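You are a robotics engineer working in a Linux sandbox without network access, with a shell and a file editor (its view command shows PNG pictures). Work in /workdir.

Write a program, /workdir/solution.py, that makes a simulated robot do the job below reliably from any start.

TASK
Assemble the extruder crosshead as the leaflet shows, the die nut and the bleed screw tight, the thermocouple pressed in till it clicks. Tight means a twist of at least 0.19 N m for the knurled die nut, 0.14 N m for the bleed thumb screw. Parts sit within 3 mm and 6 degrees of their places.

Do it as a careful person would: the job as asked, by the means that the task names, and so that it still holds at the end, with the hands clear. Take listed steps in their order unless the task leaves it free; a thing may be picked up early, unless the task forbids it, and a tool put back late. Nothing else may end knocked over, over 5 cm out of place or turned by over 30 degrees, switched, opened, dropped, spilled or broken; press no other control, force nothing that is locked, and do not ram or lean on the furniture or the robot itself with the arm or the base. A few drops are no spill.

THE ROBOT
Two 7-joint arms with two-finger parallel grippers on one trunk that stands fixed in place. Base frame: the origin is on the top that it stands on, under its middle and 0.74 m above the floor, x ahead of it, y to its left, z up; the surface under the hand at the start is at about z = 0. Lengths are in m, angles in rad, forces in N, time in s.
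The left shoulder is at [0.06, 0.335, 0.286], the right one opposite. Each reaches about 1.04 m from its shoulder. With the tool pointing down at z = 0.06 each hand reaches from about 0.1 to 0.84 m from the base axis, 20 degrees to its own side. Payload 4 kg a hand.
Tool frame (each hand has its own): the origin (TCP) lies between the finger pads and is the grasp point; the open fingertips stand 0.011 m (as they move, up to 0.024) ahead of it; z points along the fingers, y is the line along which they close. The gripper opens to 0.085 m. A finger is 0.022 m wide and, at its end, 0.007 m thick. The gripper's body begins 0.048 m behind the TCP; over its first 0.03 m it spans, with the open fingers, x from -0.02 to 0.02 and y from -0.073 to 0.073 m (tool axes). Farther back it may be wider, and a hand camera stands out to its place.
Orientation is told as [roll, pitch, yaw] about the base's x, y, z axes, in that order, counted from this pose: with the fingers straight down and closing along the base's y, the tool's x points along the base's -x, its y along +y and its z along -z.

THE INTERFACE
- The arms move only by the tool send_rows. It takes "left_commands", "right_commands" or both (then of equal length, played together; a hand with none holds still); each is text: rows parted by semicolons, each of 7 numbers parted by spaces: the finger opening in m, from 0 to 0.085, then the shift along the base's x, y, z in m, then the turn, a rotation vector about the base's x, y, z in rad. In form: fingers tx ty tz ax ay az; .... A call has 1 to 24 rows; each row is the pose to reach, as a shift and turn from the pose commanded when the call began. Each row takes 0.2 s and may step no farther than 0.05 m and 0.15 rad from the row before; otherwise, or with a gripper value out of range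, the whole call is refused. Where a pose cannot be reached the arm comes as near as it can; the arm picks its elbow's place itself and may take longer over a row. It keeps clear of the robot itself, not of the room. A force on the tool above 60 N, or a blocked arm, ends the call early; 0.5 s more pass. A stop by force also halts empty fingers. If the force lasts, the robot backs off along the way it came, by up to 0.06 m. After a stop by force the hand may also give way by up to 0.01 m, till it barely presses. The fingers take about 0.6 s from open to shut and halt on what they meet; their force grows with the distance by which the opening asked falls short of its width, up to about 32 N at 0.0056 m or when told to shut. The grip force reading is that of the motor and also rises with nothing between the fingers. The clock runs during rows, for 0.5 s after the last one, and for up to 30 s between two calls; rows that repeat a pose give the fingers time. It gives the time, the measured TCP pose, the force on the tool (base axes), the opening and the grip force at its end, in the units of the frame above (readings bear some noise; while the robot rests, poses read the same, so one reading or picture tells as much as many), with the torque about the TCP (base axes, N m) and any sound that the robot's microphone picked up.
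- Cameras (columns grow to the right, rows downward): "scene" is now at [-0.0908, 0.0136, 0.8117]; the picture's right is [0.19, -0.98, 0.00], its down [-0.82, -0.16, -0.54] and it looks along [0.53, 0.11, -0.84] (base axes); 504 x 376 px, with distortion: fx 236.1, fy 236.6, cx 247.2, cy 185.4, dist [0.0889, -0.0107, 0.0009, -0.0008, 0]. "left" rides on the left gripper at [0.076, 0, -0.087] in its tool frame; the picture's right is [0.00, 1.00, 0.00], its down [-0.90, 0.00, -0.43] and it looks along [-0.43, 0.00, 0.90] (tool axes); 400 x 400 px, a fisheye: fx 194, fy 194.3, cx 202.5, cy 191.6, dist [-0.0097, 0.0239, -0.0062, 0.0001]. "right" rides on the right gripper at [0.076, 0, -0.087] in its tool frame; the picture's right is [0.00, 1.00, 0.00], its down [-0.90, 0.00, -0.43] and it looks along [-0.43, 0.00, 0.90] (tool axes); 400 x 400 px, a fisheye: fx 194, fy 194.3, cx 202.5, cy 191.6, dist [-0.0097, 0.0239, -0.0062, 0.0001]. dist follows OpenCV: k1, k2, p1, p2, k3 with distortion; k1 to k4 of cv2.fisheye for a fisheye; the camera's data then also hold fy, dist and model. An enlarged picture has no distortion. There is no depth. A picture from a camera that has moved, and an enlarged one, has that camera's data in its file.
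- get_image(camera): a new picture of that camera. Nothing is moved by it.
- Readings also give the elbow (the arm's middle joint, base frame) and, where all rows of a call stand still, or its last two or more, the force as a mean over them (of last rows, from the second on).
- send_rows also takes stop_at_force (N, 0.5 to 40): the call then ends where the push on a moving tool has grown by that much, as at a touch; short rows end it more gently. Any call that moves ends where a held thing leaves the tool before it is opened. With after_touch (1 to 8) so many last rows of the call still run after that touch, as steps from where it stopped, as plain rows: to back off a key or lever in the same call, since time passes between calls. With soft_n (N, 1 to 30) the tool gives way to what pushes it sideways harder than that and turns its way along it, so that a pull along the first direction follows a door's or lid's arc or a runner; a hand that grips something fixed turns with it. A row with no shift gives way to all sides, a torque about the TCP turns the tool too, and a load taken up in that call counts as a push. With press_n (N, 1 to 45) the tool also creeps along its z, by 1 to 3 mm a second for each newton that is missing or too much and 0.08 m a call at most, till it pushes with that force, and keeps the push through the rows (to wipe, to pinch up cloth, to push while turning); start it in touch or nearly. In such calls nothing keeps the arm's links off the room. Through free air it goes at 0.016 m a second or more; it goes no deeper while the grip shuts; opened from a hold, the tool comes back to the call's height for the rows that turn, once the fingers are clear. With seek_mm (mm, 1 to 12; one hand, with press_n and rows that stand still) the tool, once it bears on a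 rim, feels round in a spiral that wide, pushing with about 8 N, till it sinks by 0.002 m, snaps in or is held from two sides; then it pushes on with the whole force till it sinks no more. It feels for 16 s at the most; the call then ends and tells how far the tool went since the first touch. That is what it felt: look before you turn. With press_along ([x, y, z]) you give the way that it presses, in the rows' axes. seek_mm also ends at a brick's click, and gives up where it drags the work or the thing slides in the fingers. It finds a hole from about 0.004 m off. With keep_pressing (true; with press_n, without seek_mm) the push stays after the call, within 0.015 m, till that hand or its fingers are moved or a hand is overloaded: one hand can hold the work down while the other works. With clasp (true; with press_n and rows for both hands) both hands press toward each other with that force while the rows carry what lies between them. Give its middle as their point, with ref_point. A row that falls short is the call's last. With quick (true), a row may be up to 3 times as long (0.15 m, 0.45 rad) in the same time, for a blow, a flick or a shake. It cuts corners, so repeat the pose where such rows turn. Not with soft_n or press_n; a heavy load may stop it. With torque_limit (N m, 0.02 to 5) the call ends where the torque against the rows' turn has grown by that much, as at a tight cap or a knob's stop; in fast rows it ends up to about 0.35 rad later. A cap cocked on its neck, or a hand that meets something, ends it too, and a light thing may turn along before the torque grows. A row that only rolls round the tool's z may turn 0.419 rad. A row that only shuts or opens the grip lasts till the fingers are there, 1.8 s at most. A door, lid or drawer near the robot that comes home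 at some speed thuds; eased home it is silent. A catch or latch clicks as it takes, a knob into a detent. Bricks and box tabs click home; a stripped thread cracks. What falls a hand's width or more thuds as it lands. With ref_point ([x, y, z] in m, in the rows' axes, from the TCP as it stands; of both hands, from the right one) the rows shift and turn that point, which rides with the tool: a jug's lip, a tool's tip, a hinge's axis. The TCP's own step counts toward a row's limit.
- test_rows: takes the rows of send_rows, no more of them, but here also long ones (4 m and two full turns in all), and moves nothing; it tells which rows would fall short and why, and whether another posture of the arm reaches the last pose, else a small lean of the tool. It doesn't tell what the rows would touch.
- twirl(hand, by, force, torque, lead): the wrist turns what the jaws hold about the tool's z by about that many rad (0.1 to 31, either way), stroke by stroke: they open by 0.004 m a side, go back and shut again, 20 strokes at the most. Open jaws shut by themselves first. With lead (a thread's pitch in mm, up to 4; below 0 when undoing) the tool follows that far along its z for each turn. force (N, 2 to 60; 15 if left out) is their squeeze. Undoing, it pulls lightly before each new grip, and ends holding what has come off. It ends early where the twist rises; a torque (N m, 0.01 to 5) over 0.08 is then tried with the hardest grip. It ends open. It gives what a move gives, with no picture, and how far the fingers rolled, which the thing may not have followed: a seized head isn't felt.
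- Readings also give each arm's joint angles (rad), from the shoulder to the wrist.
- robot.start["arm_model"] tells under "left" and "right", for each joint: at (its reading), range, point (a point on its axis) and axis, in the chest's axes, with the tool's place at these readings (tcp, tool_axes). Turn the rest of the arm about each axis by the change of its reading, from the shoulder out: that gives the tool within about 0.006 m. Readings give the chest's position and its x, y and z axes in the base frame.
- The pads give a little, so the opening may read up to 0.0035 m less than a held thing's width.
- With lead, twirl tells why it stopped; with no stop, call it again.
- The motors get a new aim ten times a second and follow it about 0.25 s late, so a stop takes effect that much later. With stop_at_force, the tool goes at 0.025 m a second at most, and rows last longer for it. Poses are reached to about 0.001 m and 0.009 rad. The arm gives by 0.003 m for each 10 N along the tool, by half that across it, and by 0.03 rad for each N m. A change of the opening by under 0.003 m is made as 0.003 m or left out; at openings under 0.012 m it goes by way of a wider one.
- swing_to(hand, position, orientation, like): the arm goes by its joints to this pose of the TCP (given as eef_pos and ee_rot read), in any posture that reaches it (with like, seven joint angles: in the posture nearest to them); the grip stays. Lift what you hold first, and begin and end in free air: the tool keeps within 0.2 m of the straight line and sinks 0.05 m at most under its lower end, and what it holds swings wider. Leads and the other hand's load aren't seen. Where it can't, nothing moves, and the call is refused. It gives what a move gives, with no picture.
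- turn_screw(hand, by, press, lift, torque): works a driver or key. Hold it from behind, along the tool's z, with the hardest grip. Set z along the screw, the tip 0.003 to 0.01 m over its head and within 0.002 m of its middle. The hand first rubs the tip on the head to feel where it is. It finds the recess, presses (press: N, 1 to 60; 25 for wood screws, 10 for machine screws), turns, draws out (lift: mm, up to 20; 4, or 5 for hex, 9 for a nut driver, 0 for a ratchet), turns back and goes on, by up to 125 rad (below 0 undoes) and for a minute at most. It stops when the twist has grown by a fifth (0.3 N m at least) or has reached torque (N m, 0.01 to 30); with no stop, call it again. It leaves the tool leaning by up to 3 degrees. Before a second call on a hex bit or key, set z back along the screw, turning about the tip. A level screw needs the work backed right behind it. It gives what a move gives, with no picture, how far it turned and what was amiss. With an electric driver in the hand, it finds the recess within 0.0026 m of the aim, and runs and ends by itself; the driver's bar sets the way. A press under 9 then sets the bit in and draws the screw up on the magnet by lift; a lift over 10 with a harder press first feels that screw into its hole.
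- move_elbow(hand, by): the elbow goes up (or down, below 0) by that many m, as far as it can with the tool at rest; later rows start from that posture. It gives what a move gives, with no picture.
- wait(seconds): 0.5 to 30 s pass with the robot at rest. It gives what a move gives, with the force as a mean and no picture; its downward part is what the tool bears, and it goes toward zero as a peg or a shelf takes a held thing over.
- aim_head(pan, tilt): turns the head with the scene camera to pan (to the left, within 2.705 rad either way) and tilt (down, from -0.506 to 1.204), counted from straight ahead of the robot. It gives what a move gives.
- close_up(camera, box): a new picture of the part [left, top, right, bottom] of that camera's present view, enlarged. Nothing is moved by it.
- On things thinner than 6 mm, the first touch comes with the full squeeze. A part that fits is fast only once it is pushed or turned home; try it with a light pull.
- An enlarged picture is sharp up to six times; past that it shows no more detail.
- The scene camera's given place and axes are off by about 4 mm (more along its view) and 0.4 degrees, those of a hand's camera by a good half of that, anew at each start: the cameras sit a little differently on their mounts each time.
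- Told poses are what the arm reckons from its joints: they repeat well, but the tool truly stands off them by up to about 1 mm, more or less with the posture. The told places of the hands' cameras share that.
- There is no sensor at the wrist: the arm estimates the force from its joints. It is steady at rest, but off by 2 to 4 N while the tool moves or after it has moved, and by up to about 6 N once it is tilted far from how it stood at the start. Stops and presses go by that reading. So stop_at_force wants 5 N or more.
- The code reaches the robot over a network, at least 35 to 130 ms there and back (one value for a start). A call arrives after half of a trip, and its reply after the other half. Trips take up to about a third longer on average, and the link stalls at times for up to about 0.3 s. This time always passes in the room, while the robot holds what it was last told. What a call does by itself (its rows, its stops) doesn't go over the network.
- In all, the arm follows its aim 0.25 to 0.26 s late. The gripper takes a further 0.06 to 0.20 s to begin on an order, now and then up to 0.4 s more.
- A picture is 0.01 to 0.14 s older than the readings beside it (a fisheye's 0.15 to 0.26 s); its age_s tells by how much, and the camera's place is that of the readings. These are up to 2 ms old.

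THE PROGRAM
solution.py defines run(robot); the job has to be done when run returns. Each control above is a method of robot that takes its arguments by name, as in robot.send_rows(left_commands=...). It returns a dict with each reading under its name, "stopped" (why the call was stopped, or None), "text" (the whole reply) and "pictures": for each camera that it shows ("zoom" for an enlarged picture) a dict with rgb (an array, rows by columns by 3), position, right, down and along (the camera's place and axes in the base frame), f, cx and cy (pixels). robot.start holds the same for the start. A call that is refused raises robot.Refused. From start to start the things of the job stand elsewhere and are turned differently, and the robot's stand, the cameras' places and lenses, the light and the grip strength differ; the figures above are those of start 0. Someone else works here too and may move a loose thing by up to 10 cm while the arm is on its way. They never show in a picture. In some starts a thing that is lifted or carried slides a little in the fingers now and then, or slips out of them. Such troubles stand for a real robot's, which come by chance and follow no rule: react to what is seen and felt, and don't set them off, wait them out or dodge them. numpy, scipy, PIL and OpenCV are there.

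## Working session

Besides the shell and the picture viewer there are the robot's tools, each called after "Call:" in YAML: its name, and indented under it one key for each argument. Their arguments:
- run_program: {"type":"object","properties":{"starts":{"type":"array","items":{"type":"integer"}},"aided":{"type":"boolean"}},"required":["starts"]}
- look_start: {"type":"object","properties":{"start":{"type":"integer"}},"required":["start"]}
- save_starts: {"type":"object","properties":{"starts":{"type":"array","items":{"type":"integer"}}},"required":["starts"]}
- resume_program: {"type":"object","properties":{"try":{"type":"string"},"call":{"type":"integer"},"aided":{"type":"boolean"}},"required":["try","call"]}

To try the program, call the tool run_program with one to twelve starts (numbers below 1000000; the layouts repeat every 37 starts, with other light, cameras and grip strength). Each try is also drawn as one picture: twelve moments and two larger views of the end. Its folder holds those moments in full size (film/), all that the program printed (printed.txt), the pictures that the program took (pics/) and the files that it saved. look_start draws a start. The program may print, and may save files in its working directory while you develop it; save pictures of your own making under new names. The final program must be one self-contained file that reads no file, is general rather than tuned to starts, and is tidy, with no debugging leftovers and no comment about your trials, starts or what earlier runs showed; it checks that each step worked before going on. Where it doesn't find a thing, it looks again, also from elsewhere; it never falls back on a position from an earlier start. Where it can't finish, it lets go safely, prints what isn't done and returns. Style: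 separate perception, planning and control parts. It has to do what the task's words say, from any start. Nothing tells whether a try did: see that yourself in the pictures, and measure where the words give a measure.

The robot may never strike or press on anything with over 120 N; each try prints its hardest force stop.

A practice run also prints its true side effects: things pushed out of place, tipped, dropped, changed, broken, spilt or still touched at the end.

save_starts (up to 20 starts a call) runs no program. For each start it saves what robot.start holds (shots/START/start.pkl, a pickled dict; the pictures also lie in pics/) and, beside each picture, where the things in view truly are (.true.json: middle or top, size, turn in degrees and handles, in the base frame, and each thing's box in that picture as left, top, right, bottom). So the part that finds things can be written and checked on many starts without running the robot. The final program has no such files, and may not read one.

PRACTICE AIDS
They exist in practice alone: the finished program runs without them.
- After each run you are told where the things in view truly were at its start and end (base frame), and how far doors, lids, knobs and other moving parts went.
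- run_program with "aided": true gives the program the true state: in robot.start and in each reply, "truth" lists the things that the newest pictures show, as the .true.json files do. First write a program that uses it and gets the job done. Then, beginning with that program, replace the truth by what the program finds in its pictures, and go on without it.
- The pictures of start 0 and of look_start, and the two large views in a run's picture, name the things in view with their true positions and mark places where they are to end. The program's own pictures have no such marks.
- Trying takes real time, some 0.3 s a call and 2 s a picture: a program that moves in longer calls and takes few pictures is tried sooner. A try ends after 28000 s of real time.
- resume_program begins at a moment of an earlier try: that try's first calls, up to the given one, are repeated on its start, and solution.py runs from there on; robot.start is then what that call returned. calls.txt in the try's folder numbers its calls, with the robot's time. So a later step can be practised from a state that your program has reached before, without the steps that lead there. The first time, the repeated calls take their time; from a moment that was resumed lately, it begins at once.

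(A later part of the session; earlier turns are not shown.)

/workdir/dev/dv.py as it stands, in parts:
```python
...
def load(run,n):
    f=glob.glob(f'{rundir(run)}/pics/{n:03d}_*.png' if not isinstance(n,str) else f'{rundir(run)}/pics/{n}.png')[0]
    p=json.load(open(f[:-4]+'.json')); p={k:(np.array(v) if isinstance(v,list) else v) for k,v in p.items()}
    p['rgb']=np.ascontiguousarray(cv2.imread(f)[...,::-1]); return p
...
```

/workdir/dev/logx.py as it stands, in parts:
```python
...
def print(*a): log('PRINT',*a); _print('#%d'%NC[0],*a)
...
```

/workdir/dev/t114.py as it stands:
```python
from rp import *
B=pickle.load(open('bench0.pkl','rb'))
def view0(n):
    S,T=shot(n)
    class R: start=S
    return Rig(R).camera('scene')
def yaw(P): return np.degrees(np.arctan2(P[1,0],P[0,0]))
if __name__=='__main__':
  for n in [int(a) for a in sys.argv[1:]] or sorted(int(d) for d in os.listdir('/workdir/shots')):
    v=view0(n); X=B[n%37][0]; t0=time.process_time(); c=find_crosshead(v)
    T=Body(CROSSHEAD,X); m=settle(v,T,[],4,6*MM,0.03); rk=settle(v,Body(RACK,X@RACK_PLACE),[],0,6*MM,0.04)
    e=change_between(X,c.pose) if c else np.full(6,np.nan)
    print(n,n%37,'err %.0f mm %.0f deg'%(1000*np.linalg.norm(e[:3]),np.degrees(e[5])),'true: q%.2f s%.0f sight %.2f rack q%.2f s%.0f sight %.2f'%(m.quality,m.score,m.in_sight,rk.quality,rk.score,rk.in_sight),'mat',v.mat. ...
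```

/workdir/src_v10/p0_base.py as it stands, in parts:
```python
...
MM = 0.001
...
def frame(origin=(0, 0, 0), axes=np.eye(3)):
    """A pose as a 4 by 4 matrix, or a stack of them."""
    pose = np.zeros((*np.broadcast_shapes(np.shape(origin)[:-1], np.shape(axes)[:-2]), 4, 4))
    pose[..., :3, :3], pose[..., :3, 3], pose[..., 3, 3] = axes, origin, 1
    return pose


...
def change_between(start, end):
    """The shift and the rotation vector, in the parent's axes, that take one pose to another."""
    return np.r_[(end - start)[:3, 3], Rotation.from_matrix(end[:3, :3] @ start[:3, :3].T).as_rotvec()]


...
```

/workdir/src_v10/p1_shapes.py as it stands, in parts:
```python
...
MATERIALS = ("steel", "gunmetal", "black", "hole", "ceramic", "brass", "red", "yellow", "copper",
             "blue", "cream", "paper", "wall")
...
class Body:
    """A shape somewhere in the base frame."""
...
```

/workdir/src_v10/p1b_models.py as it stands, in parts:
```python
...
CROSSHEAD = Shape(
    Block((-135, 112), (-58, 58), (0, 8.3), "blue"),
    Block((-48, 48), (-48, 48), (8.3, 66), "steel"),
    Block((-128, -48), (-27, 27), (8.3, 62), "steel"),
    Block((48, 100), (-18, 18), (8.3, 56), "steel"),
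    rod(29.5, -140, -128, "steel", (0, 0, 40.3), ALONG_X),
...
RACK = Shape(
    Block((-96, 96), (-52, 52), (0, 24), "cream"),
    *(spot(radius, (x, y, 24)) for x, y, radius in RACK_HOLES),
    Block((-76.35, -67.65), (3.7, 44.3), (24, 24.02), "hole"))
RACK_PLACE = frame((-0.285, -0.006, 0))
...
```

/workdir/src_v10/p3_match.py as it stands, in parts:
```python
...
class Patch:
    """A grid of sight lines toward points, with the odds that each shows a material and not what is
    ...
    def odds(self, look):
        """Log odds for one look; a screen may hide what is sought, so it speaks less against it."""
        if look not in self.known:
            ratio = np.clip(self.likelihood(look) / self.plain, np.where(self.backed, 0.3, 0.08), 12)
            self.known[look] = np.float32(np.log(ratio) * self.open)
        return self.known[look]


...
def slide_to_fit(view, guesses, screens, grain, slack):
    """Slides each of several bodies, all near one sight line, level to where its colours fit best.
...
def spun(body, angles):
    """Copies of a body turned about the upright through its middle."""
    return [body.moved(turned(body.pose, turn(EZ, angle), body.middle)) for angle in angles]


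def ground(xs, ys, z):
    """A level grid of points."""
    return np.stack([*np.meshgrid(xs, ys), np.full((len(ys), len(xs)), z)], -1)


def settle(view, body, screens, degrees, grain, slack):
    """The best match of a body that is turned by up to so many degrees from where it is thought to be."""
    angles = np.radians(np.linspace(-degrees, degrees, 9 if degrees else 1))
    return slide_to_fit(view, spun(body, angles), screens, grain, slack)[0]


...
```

```bash
cd /workdir; cat src/p9_job.py; cat src/p4_scene.py
```

```text
# ======================================================================================
# The job: the leaflet's steps
# ======================================================================================

ATTEMPTS = 16


class Job:
    """Does the steps in their order, each until it is seen, heard or felt to be done."""

    def __init__(self, rig, scene):
        self.rig, self.scene = rig, scene
        self.planner = Planner(rig.arms, scene)
        self.pilot = Pilot(rig, self.planner)
        self.lookout = Lookout(rig, self.pilot, self.planner, scene)
        self.handler = Handler(rig, self.pilot, self.planner, scene)

    def prepare(self):
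        for _ in range(3):
            try:
                self.lookout.begin()
                return self.lookout.survey()
            except SETBACKS as trouble:
                print(f"Looking over the bench: {trouble}.")
        raise Trouble("the bench could not be measured")

    def complete(self, seat):
        self.planner.forget_mishaps()
        self.rig.clicked, patience = False, ATTEMPTS
        while patience > 0:
            patience -= 1
            try:
                if seat not in self.scene.fitted:
                    self.advance(seat)
                if seat in self.scene.fitted and self.fasten(seat):
                    return
            except SETBACKS as trouble:
                print(f"Fitting the {seat.kind.name}: {trouble}.")
                patience -= 4 * isinstance(trouble, Lost)
                with suppress(*SETBACKS):
                    self.recover(seat)
        raise Trouble(f"the {seat.kind.name} could not be fitted")

    def advance(self, seat):
        """Takes a part one leg of the way to its seat."""
        self.handler.put_aside()
        part, leg = self.next_leg(seat)
        self.handler.take(part, leg)
        if not leg.grip.rough:
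            self.handler.regard()
        if leg.target.enclosed:
            self.handler.insert(seat, leg.target)
            self.confirm(seat)
        else:
            self.handler.set_down(leg.target)

    def next_leg(self, seat):
        """A part to take next and its leg: toward the seat, or else to where there is more room."""
        parts = self.lookout.find(seat.kind)
        if not parts:
            raise Lost("it is nowhere to be seen")
        parts.sort(key=lambda part: level_distance(part.middle, self.scene.crosshead.middle))
        for part in parts:
            if leg := self.planner.leg(part, seat, self.rig.joints):
                return part, leg
        for part in parts:
            if clearing := self.planner.clearing(part, seat, self.rig.joints):
                return clearing
        for part in parts:
            self.scene.loose.remove(part)
        self.lookout.look_at(parts[0].middle)
        raise Trouble("no way was found to grip it where it seems to lie")

    def confirm(self, seat, least=0.4):
        """Counts a part as fitted if it is seen at its seat, and no clearer view has shown it out of place;
        else it is loose again, or lost."""
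        hand, target, astray = self.pilot.at_work, seat.part(self.scene.crosshead).middle + 0.01 * EZ, []
        self.scene.fitted.pop(seat, None)
        for view in chain([self.rig.close_up(hand, target, 0.15)], self.lookout.views_round(hand, target, 0.2, 0.15)):
            part, height = self.scene.seated(view, seat, least)
            sits = height < (seat.thread + 2) * MM and angle_between(part.axis, EZ) < 0.08
            if sits and all(part.quality > rival.quality - 0.15 for rival in astray):
                self.scene.fitted[seat] = part
                return
            astray += [part] * bool(part)
        if len(astray) > 1:
            self.scene.loose.append(max(astray, key=lambda part: part.quality))
        raise Trouble("it does not sit in its place")

    def fasten(self, seat):
        """Does what a fitted part still needs; whether it is fast."""
        if seat.twist:
            return self.handler.screw_in(seat)
        return not seat.push or self.rig.clicked or self.handler.click_in(seat)

    def recover(self, seat):
        """Empties the hand, and looks for a part that went astray: at its seat and under the hand."""
        under = self.rig.tool(self.pilot.at_work)[:3, 3] * (1, 1, 0) + 0.02 * EZ
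        self.handler.put_aside()
        at_seat = level_distance(under, seat.part(self.scene.crosshead).middle) < 0.04
        if seat in self.scene.fitted or (at_seat and seat.kind in self.scene.missing()):
            with suppress(*SETBACKS):
                self.confirm(seat, 0.4 if seat in self.scene.fitted else 0.62)
        if seat.kind in self.scene.missing():
            self.lookout.look_at(under)

    def leave(self):
        """Lets go of what is held and takes the hands clear."""
        with suppress(*SETBACKS):
            self.handler.put_aside()
        for hand in (self.pilot.at_work, other(self.pilot.at_work)):
            with suppress(*SETBACKS):
                self.pilot.park(hand)


def run(robot):
    rig, job, steps = Rig(robot), None, list(SEATS)
    try:
        job = Job(rig, find_bench(rig))
        job.prepare()
        while steps:
            job.complete(steps[0])
            steps.pop(0)
    except Exception as trouble:
        print(f"Stopped: {trouble}. Not done: {', '.join(seat.kind.name for seat in steps)}.")
    finally:
        if job:
            job.leave()


# ======================================================================================
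# Perception: the scene as it is known
# ======================================================================================

GRAZING = 0.42  # the sine of the flattest sight line along which parts are told apart


def plainly_shows(view, points):
    """Whether points lie well inside a picture, and are seen steeply enough from above."""
    return view.shows(view.project(points), 12) & (unit(points - view.eye)[..., 2] < -GRAZING)


def calibrate(crosshead, views):
    """The crosshead and the mounts of the hands' cameras that best explain how it appears in lists of
    views by hand. Each arm may stand a little off its readings."""
    middle, sights = frame(0.05 * EZ), []
    for hand, view in ((hand, view) for hand in views for view in views[hand]):
        rough = settle(view, crosshead, [], 4, 2.5 * MM, 0.03).body
        body, support = fit_body(view, rough, [], (5 * MM,) * 3 + (0.006, 0.006, 0.015), (4, 3, 2, 1, 0.5))
        sights += [(hand, view.told, inverse(view.told) @ body.pose @ middle)] * int(support > 0.5)
    if len(sights) < 2:
        raise Trouble("the crosshead does not look as expected")
    spread = np.array([0.05, 0.05, 0.1] + 2 * (3 * [2.2 * MM] + 3 * [0.003] + 3 * [0.8 * MM]))
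    sureness = np.array([0.3 * MM, 0.3 * MM, 0.6 * MM, 0.004, 0.004, 0.002])

    def unpack(x):
        x = x * spread
        return nudged(crosshead.pose, np.r_[x[:2], 0, 0, 0, x[2]]), dict(zip(HANDS, x[3:].reshape(2, 9)))

    def misfits(x):
        pose, errors = unpack(x)
        cameras = (shifted(nudged(told, errors[hand][:6]), errors[hand][6:]) for hand, told, _ in sights)
        changes = [change_between(sight[2], inverse(camera) @ pose @ middle) for sight, camera in zip(sights, cameras)]
        return np.r_[(changes / sureness).ravel(), x]

    pose, errors = unpack(least_squares(misfits, np.zeros(len(spread)), loss="soft_l1").x)
    return crosshead.moved(pose), {hand: nudged(np.eye(4), errors[hand][:6]) for hand in HANDS}


def head_mount(view, bodies):
    """The mount of the head's camera, from one view of the crosshead and the rack."""
    shift = settle(view, bodies[0], [], 0, 2 * MM, 0.03).body.middle - bodies[0].middle
    x, _ = fit_edges(lambda x: [(view, nudged(view.told, x), body) for body in bodies], [4 * MM] * 3 + [0.007] * 3,
                     reaches=(4, 3, 2, 1), start=np.r_[-shift @ view.told[:3, :3], 0, 0, 0])
    return nudged(np.eye(4), x)


class Scene:
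    """The bench with all that has been found on it, and the cells of it that were seen."""

    def __init__(self, crosshead):
        self.crosshead, self.leaflet, self.loose, self.fitted = crosshead, None, [], {}
        self.mistaken = []  # the parts that were not there when a hand came for them
        self.cells = ground(np.arange(-0.61, 0.62, 0.02), np.arange(-0.32, 0.47, 0.02), 0).reshape(-1, 3)
        self.seen, self.levels = np.zeros(len(self.cells), bool), LOW_LEVELS

    @property
    def rack(self):
        return Body(RACK, self.crosshead.pose @ RACK_PLACE)

    @property
    def wall(self):
        return Body(WALL, self.crosshead.pose)

    def fixed(self):
        return [self.crosshead, self.rack, *self.fitted.values()]

    def things(self, without=None):
        return [body for body in (*self.fixed(), *self.loose) if body is not without]

    def bulky(self):
        pose = self.crosshead.pose
        return [self.wall, Body(NEXT_BENCHES, pose), self.leaflet or Body(LEAFLET_ZONE, pose)]

    def screens(self, without=None):
        return [*self.things(without), *self.bulky()]

    def places(self):
        return placed(self.crosshead.pose, self.cells)

    def remoteness(self):
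        """How far each cell is from the crosshead, counted in half widths of the bench's working area."""
        return np.hypot(self.cells[:, 0] / 0.5, self.cells[:, 1] / 0.28)

    def inset(self, points):
        """How far inside the bench's edge each point lies."""
        return (MAT.half - np.abs(local(self.crosshead.pose @ MAT.pose, points)))[..., :2].min(-1)

    def sunk(self, part, bodies=None):
        """How deep a part reaches into some bodies, by default the fixed ones."""
        return -Obstacles(bodies or self.fixed()).distance(part.skin(4 * MM), 0.01).min()

    def clashes(self, part):
        """Whether a part takes up the place of a known one."""
        return any(np.linalg.norm(known.middle - part.middle) < 0.01 or self.sunk(part, [known]) > 3 * MM
                   for known in self.loose if level_distance(known.middle, part.middle) < 0.09)

    def rack_hole(self, part):
        """The place on the bench under the rack's hole that is nearest to a part."""
        holes = placed(self.rack.pose, np.array(RACK_HOLES) * (MM, MM, 0))
        return min(holes, key=lambda hole: level_distance(hole, part.middle))

    def supports(self, part, slack):
        """Whether there is something to bear a part, or a hole to stand in, within some distance."""
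        if part.lowest < part.floor - MM:
            return level_distance(self.rack_hole(part), part.middle) < slack + 6 * MM
        under = np.array([(*part.middle[:2], part.floor - MM)])
        return not part.floor or Obstacles([self.crosshead, self.rack]).distance(under, slack)[0] < slack

    def barred(self):
        """Bodies that fill the spaces where no loose part gets to."""
        return [self.wall, *([Body(BEHIND_LEAFLET, self.leaflet.pose)] if self.leaflet else [])]

    def plausible(self, part, robot):
        """Whether a part could rest where it is, given the robot's bodies."""
        if sum(part.resembles(mistake, 0.015) for mistake in self.mistaken) > 1:
            return False
        solid = [] if part.lowest < part.floor - MM else self.fixed()
        return (self.supports(part, 3 * MM) and self.sunk(part, [*solid, *self.barred()]) < 7 * MM
                and self.sunk(part, robot) < 10 * MM)

    def found(self, kind):
        """The loose parts that are the likeliest to be of a kind."""
        parts = sorted((part for part in self.loose if part.kind is kind), key=lambda part: -part.quality)
        return parts[:kind.count - [seat.kind for seat in self.fitted].count(kind)]

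    def surplus(self, kind):
        """How many more parts of a kind seem to be there than the job has."""
        return [thing.kind for thing in (*self.loose, *self.fitted)].count(kind) - kind.count

    def missing(self):
        return [kind for kind in KINDS if self.surplus(kind) < 0]

    def forget_doubtful(self):
        """Forgets the parts among which one must be mistaken."""
        self.loose = [part for part in self.loose if self.surplus(part.kind) <= 0]

    def disown(self, part, mistaken=True):
        """Forgets a part that could not be taken; one that was twice mistaken is not believed in again."""
        self.loose.remove(part)
        self.mistaken += [part] * bool(mistaken)

    def exchange(self, old, new):
        self.loose = [new if part is old else part for part in self.loose]
        return new

    def update(self, view):
        """Checks the known parts against an enlarged picture, and adds those that it newly shows.
        Up on the crosshead, where colours mislead, a part is also recognised by its edges."""
        renamed = []
        for part in [part for part in self.loose if plainly_shows(view, part.middle)]:
            match = refined(view, part, self.screens(part), 0, 8 * MM)
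            if match.in_sight > 0.7 and match.quality < min(0.25, part.quality / 3):
                if part.lowest < 0.03 or measure_resting(view, part, self.screens(part))[1] < 0.8:
                    self.loose.remove(part)
            elif match.in_sight > 0.8 and view.pixel_size(part.middle) < 0.7 * part.grain:
                self.loose.remove(part)
                renamed.append(match.body)
        self.add_parts(view)
        self.loose += [part for part in renamed if not self.clashes(part)]
        self.seen |= self.clear_in(view)

    def add_parts(self, view):
        """Looks for a part in each blob that nothing known explains."""
        sight = view.pose[:3, 2]
        rays = view.rays(max(1.0, 1.5 * MM / view.pixel_size(view.eye - sight * view.eye[2] / min(sight[2], -0.3))))
        points = view.eye - rays * view.eye[2] / np.minimum(rays[..., 2:], -0.05)
        patch = Patch(view, view.eye + 0.02 * rays, self.screens())
        strange = (patch.plain < 2) & patch.open & (self.inset(points) > 0.02) & (rays[..., 2] < -GRAZING)
        strange &= view.eye[2] + patch.depths * rays[..., 2] < (np.max(self.levels) + 2) * MM
        for _ in range(30):
            depth = cv2.distanceTransform(np.pad(np.uint8(strange), 1), cv2.DIST_L2, 3)[1:-1, 1:-1]
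            seed = np.unravel_index(depth.argmax(), depth.shape)
            if depth[seed] < 2.5:
                return
            part = self.part_on(view, rays[seed])
            explained = part and widened(looks_of(part, view.eye, rays)[1] >= 0, 2)
            if part:
                self.loose.append(part)
            if not (part and (explained & strange).any()):
                blobs = cv2.connectedComponents(np.uint8(strange))[1]
                explained = (blobs == blobs[seed]) & (np.linalg.norm(points - points[seed], axis=2) < 0.05)
            strange &= ~explained

    def matches_on(self, view, ray, kinds, screens):
        """The parts of some kinds that could lie on a sight line, the best match first."""
        levels = [[part for part in hypotheses(view.eye, ray, kinds, *np.array(level) * MM)
                   if self.supports(part, 0.02)] for level in self.levels]
        return identify(view, levels, screens, lambda part: self.plausible(part, view.robot))

    def part_on(self, view, ray):
        """The part that lies on a sight line, if there is one; a kind that is missing is the likelier."""
        matches = self.matches_on(view, ray, KINDS, self.screens())
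        matches.sort(key=lambda match: -match.score * (1 if self.surplus(match.body.kind) < 0 else 0.75))
        for match in matches[:2]:
            least = 0.35 if self.surplus(match.body.kind) < 0 else 0.6
            if match.quality > least and match.score > 100 and not self.clashes(match.body):
                part = replace(match.body, grain=view.pixel_size(match.body.middle), quality=match.quality)
                return part if match.in_sight > (0.5 if match.quality > 1.5 else 0.6) else None
        return None

    def clear_in(self, view):
        """For each cell, whether a part on it would stand clear in a view."""
        spots = self.places()[:, None] + np.array([0.002, 0.03, 0.065])[:, None] * EZ
        clear = plainly_shows(view, spots).all(1)
        for body, level in product((*view.robot, *self.bulky(), self.crosshead), range(3)):
            spot = spots[clear, level]
            clear[clear] = ~body.hides(view.eye + 1.15 * (spot - view.eye) if body.shape.printed else spot, view.eye)
        return clear

    def measure(self, view, part):
        """A loose part fitted to its edges in a close view, and the share of them that was found.
        It counts as lying in another rest, or as leaning in a hole, if that shows more of its edges."""
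        others = self.things(part)
        same = refined(view, part, others, 12, 8 * MM)
        rivals = [match.body for match in self.matches_on(view, unit(part.middle - view.eye), [part.kind], others)
                  if match.score > 0.65 * same.score and angle_between(match.body.axis, part.axis) > 0.3]
        fits = [measure_resting(view, guess, others) for guess in (part, same.body, *rivals)]
        merits = [evidence(view, fit[0], others) * (1.1 if k < 2 else 1) for k, fit in enumerate(fits)]
        if part.kind.foot < 6.5 * MM and level_distance(self.rack_hole(part), part.middle) < 0.015:
            fits.append(measure_in_rack(view, part, self.rack_hole(part), others))
            merits.append(1.6 * evidence(view, fits[-1][0], others))
        found, support = fits[np.argmax(merits)]
        found = replace(found, grain=min(part.grain, view.pixel_size(part.middle)), quality=part.quality)
        if self.sunk(found, others) < -2 * MM:
            return found, support
        leaning = fit_body(view, found, others, (3 * MM,) * 3 + (0.25,) * 3, (3, 3, 2, 2, 1.5, 1, 1, 0.5, 0.3))
        return clearly_better(leaning, (found, support), 0.12)

    def sighted(self, view, part):
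        """A loose part as it is found again, and measured, in a hand's view of its surroundings."""
        self.update(view)
        found = min((found for found in self.loose if found.kind is part.kind), default=None,
                    key=lambda found: level_distance(found.middle, part.middle))
        if not found or level_distance(found.middle, part.middle) > 0.04:
            raise Trouble(f"the {part.kind.name} is no longer where it was")
        return self.sharpened(view, found)

    def sharpened(self, view, part):
        """A loose part, which from now on counts as lying where its edges show it, if they do, unless
        a finer view has shown it at much the same place."""
        measured, support = self.measure(view, part)
        finer = part.grain < 0.6 * view.pixel_size(part.middle)
        if support < 0.3 or (finer and np.linalg.norm(measured.middle - part.middle) < 0.01):
            return part
        return self.exchange(part, measured)

    def seated(self, view, seat, least=0.35):
        """The part at a seat and its height over home, if a close view shows at least this share of its edges."""
        others = [part for place, part in self.fitted.items() if place is not seat]
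        crosshead = measure_crosshead(view, self.crosshead, [seat.part(self.crosshead), *others])
        home = seat.part(crosshead)
        part, support = measure_seated(view, home, [crosshead, *others], (seat.clear + 3) * MM)
        part = replace(part, grain=view.pixel_size(part.middle), quality=support)
        return (part, (part.pose - home.pose)[2, 3]) if support > least else (None, np.inf)


def measure_resting(view, part, screens):
    """A part that stands or lies freely, fitted to its edges, and the share of them that was found."""
    sway = 0.003 if abs(part.axis[2]) > 0.999 else 0.03
    return fit_body(view, part, screens, (3 * MM, 3 * MM, 0.5 * MM, sway, sway, 0.1))


def likeliest(view, body, screens, poses, reluctance=0):
    """A body at whichever of some nearby poses suits a view's edges best; with some reluctance, those
    that are farther off count for less."""
    agreement = Outline(view, body, screens, 0).agreement(poses, 0.6 * MM)
    distances = np.linalg.norm((poses - body.pose)[:, :3, 3], axis=1)
    return body.moved(poses[(agreement - reluctance * agreement.max() * distances).argmax()])


def clearly_better(fit, plain_fit, margin):
    """A fit if the share of edges that it finds beats a plainer fit's by a margin; else that one."""
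    return fit if fit[1] > plain_fit[1] + margin else plain_fit


def slides(axes, reach):
    """A grid of shifts along two axes."""
    return np.array(list(product(np.arange(-reach, reach, 0.7 * MM), repeat=2))) @ axes.T


def leanings(pose, about, rises):
    """Copies of an upright pose that lean to all sides about a point, each of them at several heights."""
    return np.concatenate([shifted(turned(pose, turn((np.cos(way), np.sin(way), 0), angle), about), rises)
                           for way in np.radians(range(0, 360, 20)) for angle in (0.12, 0.18, 0.24, 0.3)])


def measure_held(view, part, tool, width, screens):
    """A held part fitted to its edges, and the share of them that was found. It counts as askew, or as having
    slid or swung between the pads, only if that fits clearly better. Edges next to the pads are too dark to use."""
    screens = [*screens, Body(hand_shape(round(width / MM) - 4), tool)]
    pads, closing = placed(tool, (tip_reach(width) - 6 * MM) * EZ), tool[:3, 1]
    sideways = unit(np.cross(closing, part.axis))

    def fitted(guess, play=0.5 * MM, sway=0.004):
        spread = (play, 0.7 * MM, play, max(sway, 0.03), sway, max(sway / 2, 0.015))
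        return fit_body(view, guess, screens, spread, about=frame(guess.middle, tool[:3, :3]))

    def slid(guess, sway=0.004):
        poses = shifted(guess.pose, slides(tool[:3, [0, 2]], 14 * MM))
        return fitted(likeliest(view, guess, screens, poses, 20), 1.5 * MM, sway)

    def turns(body, axis, degrees):
        return [body.moved(turned(body.pose, turn(axis, angle), pads)) for angle in np.radians(degrees)]

    def merit(fit):
        return evidence(view, fit[0], screens)

    square = part.moved(turned(part.pose, turn(sideways, np.arcsin(part.axis @ closing)), pads))
    square = square.moved(shifted(square.pose, (pads - square.middle) @ closing * closing))
    askew = max(map(fitted, [part, *turns(square, sideways, (-3, 3))]), key=lambda fit: fit[1])
    kept = clearly_better(askew, fitted(square), 0.05)
    moved = slid(kept[0])
    best = clearly_better(moved, kept, 0.06 + 0.24 * min(np.linalg.norm(moved[0].middle - part.middle) / 0.005, 1) ** 2)
    if best[1] > 0.8:
        return best
    swings = turns(square, closing, range(-60, 61, 6) if part.kind.weight > 1.5 else range(-18, 19, 6))
    skews = turns(square, sideways, (-18, -14, -10, -6, 6, 10, 14, 18))
    hung = max((slid(guess, 0.06) for guess in swings + skews), key=merit)
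    return clearly_better(hung, best, 0.1) if hung[1] > 0.67 and merit(hung) > 1.25 * merit(best) else best


def measure_crosshead(view, crosshead, screens):
    """The crosshead as it appears from one posture of the arm, whose readings are a little off."""
    guess = likeliest(view, crosshead, screens, shifted(crosshead.pose, slides(view.pose[:3, :2], 7 * MM)), 15)
    return fit_body(view, guess, screens, (MM, MM, MM, 0.002, 0.002, 0.004), (2, 1, 0.5))[0]


def measure_seated(view, part, screens, highest):
    """A part fitted to its edges anywhere between its seat and some height over it, and the share of
    them that was found. It counts as standing high, or cocked, only if that fits clearly better."""
    rises = np.arange(0, highest, 0.7 * MM)[:, None] * EZ

    def fitted(poses, play, sway):
        guess = likeliest(view, part, screens, poses)
        return fit_body(view, guess, screens, (play, play, 2 * MM, sway, sway, 0.01), (1.5, 1, 0.5, 0.3), guess.pose)

    home, high = (fitted(shifted(part.pose, shifts), 0.4 * MM, 0.015) for shifts in (rises[:1], rises))
    best = clearly_better(high, home, 0.05)
    if best[1] > 0.8:
        return best
    cocked = fitted(leanings(part.pose, part.pose[:3, 3], rises[::2]), 1.5 * MM, 0.05)
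    return clearly_better(cocked, best, 0.2) if cocked[1] > 0.6 else best


def measure_in_rack(view, part, hole, screens):
    """A part that stands or leans in a hole of the rack, fitted to its edges, and the share of them that was found."""
    part = replace(part, pose=frame(hole + 9 * MM * EZ), floor=24 * MM)
    rises = np.arange(-4, 5)[:, None] * MM * EZ
    poses = np.concatenate([shifted(part.pose, rises), leanings(part.pose, hole + 19 * MM * EZ, rises)])
    return fit_body(view, likeliest(view, part, screens, poses), screens, (1.5 * MM,) * 3 + (0.05, 0.05, 0.01))
```

Call:
save_starts:
  starts: [1014,1051,1088,1125,1162,1020,1057,1094,1131,1000,1037,1074,1032,1033,1069,1070,1003,1007,1011,1027]

```text
shots/1014: start.pkl, pics/000_scene.true.json, pics/000_right.true.json, pics/000_left.true.json
shots/1051: start.pkl, pics/000_scene.true.json, pics/000_right.true.json, pics/000_left.true.json
shots/1088: start.pkl, pics/000_scene.true.json, pics/000_right.true.json, pics/000_left.true.json
shots/1125: start.pkl, pics/000_scene.true.json, pics/000_right.true.json, pics/000_left.true.json
shots/1162: start.pkl, pics/000_scene.true.json, pics/000_right.true.json, pics/000_left.true.json
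shots/1020: start.pkl, pics/000_scene.true.json, pics/000_right.true.json, pics/000_left.true.json
shots/1057: start.pkl, pics/000_scene.true.json, pics/000_right.true.json, pics/000_left.true.json
shots/1094: start.pkl, pics/000_scene.true.json, pics/000_right.true.json, pics/000_left.true.json
shots/1131: start.pkl, pics/000_scene.true.json, pics/000_right.true.json, pics/000_left.true.json
shots/1000: start.pkl, pics/000_scene.true.json, pics/000_right.true.json, pics/000_left.true.json
shots/1037: start.pkl, pics/000_scene.true.json, pics/000_right.true.json, pics/000_left.true.json
shots/1074: start.pkl, pics/000_scene.true.json, pics/000_right.true.json, pics/000_left.true.json
shots/1032: start.pkl, pics/000_scene.true.json, pics/000_right.true.json, pics/000_left.true.json
shots/1033: start.pkl, pics/000_scene.true.json, pics/000_right.true.json, pics/000_left.true.json
shots/1069: start.pkl, pics/000_scene.true.json, pics/000_right.true.json, pics/000_left.true.json
shots/1070: start.pkl, pics/000_scene.true.json, pics/000_right.true.json, pics/000_left.true.json
shots/1003: start.pkl, pics/000_scene.true.json, pics/000_right.true.json, pics/000_left.true.json
shots/1007: start.pkl, pics/000_scene.true.json, pics/000_right.true.json, pics/000_left.true.json
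shots/1011: start.pkl, pics/000_scene.true.json, pics/000_right.true.json, pics/000_left.true.json
shots/1027: start.pkl, pics/000_scene.true.json, pics/000_right.true.json, pics/000_left.true.json
```

```bash
cd /workdir/dev; cat > t116.py <<'EOF'
from t114 import *
def cands(view):
    points = ground(np.arange(0, 0.9, 0.005), np.arange(-0.6, 0.6, 0.005), 0.02)
    patch = Patch(view, points, [])
    blue, steel = (cv2.blur(np.maximum(patch.odds(2 * MATERIALS.index(name) + 1), 0), (31, 31)) for name in ("blue", "steel"))
    promise=np.minimum(blue, steel)
    for k in range(3):
        seed = points[np.unravel_index(promise.argmax(), promise.shape)] * (1, 1, 0)
        promise[np.linalg.norm(points - seed, axis=2) < 0.18] = 0
        guesses = spun(Body(CROSSHEAD, frame(seed)), np.radians(range(0, 360, 12)))
        for match in slide_to_fit(view, guesses, [], 6 * MM, 0.1)[:4]:
            fine=settle(view, match.body, [], 10, 3 * MM, 0.03)
            rack = settle(view, Body(RACK, fine.body.pose @ RACK_PLACE), [], 0, 6 * MM, 0.04)
            yield k,match,fine,rack
out={}
t0=time.time()
for n in sorted(int(d) for d in os.listdir('/workdir/shots')):
    v=view0(n); X=B[n%37][0]; rows=[]
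    for k,m,f,r in cands(v):
        e=change_between(X,f.body.pose); tag='ok' if np.linalg.norm(e[:3])<0.025 and abs(e[5])<0.1 else 'flip' if np.linalg.norm(e[:3])<0.1 else 'far'
        rows.append((tag,m.score,m.quality,f.score,f.quality,f.in_sight,r.score,r.quality,r.in_sight))
    out[n]=rows
pickle.dump(out,open('cands.pkl','wb'))
print(len(out),time.time()-t0)
EOF
ls /workdir/shots | wc -l
```

```text
77
```

```bash
cd /workdir/dev; export OMP_NUM_THREADS=1 OPENBLAS_NUM_THREADS=1; timeout 570 python3 t116.py; cat > t117.py <<'EOF'
import pickle, numpy as np
C=pickle.load(open('cands.pkl','rb'))
F={'fine+rack':lambda r:r[3]+max(r[6],0),
   'fine*q+rack':lambda r:r[3]*r[4]+max(r[6],0),
   'fine+rack*q':lambda r:r[3]+max(r[6],0)*min(r[7]/2.2,1)**2,
   'fine+rack/2':lambda r:r[3]+r[6]/2,
   'fine+rack/3':lambda r:r[3]+r[6]/3,
   'fine':lambda r:r[3],
   'fine*q+rack*q/2':lambda r:r[3]*r[4]+max(r[6],0)*max(r[7],0)/2,
   'fine*q+rack*q/4':lambda r:r[3]*r[4]+max(r[6],0)*max(r[7],0)/4,
   'q+rackq/3':lambda r:r[4]+r[7]/3,
   }
for name,f in F.items():
    ratios=[]
    for n,rows in C.items():
        ok=max([f(r) for r in rows if r[0]=='ok'],default=0); bad=max([f(r) for r in rows if r[0]!='ok'])
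        ratios.append((bad/max(ok,1e-9),n))
    print(name,[('%.2f'%a,n,n%37) for a,n in sorted(ratios,reverse=True)[:6]])
print('min ok q',sorted((max([r[4] for r in rows if r[0]=='ok'],default=0),n) for n,rows in C.items())[:6])
print('min ok rough q',sorted((max([r[2] for r in rows if r[0]=='ok'],default=0),n) for n,rows in C.items())[:6])
print('max far q',sorted(((max([r[4] for r in rows if r[0]=='far'],default=0),n) for n,rows in C.items()),reverse=True)[:10])
EOF
python3 t117.py
```

```text
77 196.0952479839325
fine+rack [('0.93', 1051, 15), ('0.92', 1162, 15), ('0.90', 422, 15), ('0.90', 1, 1), ('0.90', 15, 15), ('0.90', 533, 15)]
fine*q+rack [('0.80', 1, 1), ('0.78', 1074, 1), ('0.65', 21, 21), ('0.65', 1003, 4), ('0.63', 1131, 21), ('0.57', 25, 25)]
fine+rack*q [('0.90', 1, 1), ('0.89', 1074, 1), ('0.73', 1051, 15), ('0.73', 422, 15), ('0.65', 1125, 15), ('0.65', 24, 24)]
fine+rack/2 [('0.88', 1, 1), ('0.86', 1074, 1), ('0.72', 422, 15), ('0.69', 21, 21), ('0.64', 1162, 15), ('0.63', 1131, 21)]
fine+rack/3 [('0.87', 1, 1), ('0.85', 1074, 1), ('0.77', 21, 21), ('0.72', 422, 15), ('0.71', 1131, 21), ('0.54', 1162, 15)]
fine [('1.04', 21, 21), ('0.99', 1131, 21), ('0.83', 1, 1), ('0.81', 1074, 1), ('0.72', 1003, 4), ('0.71', 422, 15)]
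fine*q+rack*q/2 [('0.81', 1, 1), ('0.79', 1074, 1), ('0.58', 1131, 21), ('0.54', 1003, 4), ('0.54', 422, 15), ('0.54', 21, 21)]
fine*q+rack*q/4 [('0.78', 1131, 21), ('0.77', 1, 1), ('0.74', 1074, 1), ('0.74', 21, 21), ('0.59', 1020, 21), ('0.53', 1003, 4)]
q+rackq/3 [('0.88', 1, 1), ('0.87', 1074, 1), ('0.84', 422, 15), ('0.80', 1131, 21), ('0.77', 21, 21), ('0.64', 1020, 21)]
min ok q [(np.float64(1.1830347559065169), 1057), (np.float64(1.1846541569539328), 13), (np.float64(1.1906280740986457), 21), (np.float64(1.1980615732621174), 1003), (np.float64(1.2183303239830154), 1020), (np.float64(1.221747298750512), 300)]
min ok rough q [(np.float64(0.914570060059977), 1003), (np.float64(1.0312039683377574), 27), (np.float64(1.038944738973243), 311), (np.float64(1.065708840540213), 274), (np.float64(1.073759306102953), 237), (np.float64(1.0746606911823249), 570)]
max far q [(np.float64(2.1466991118270986), 1020), (np.float64(1.4959460559192004), 1131), (np.float64(1.3980018299177075), 21), (np.float64(1.250048253443334), 1057), (np.float64(0.9480729536576704), 6), (np.float64(0.9102944271325615), 1000), (np.float64(0.8890489834372656), 32), (np.float64(0.8702664204169814), 1037), (np.float64(0.792549068198268), 302), (np.float64(0.7832693216916623), 1088)]
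```

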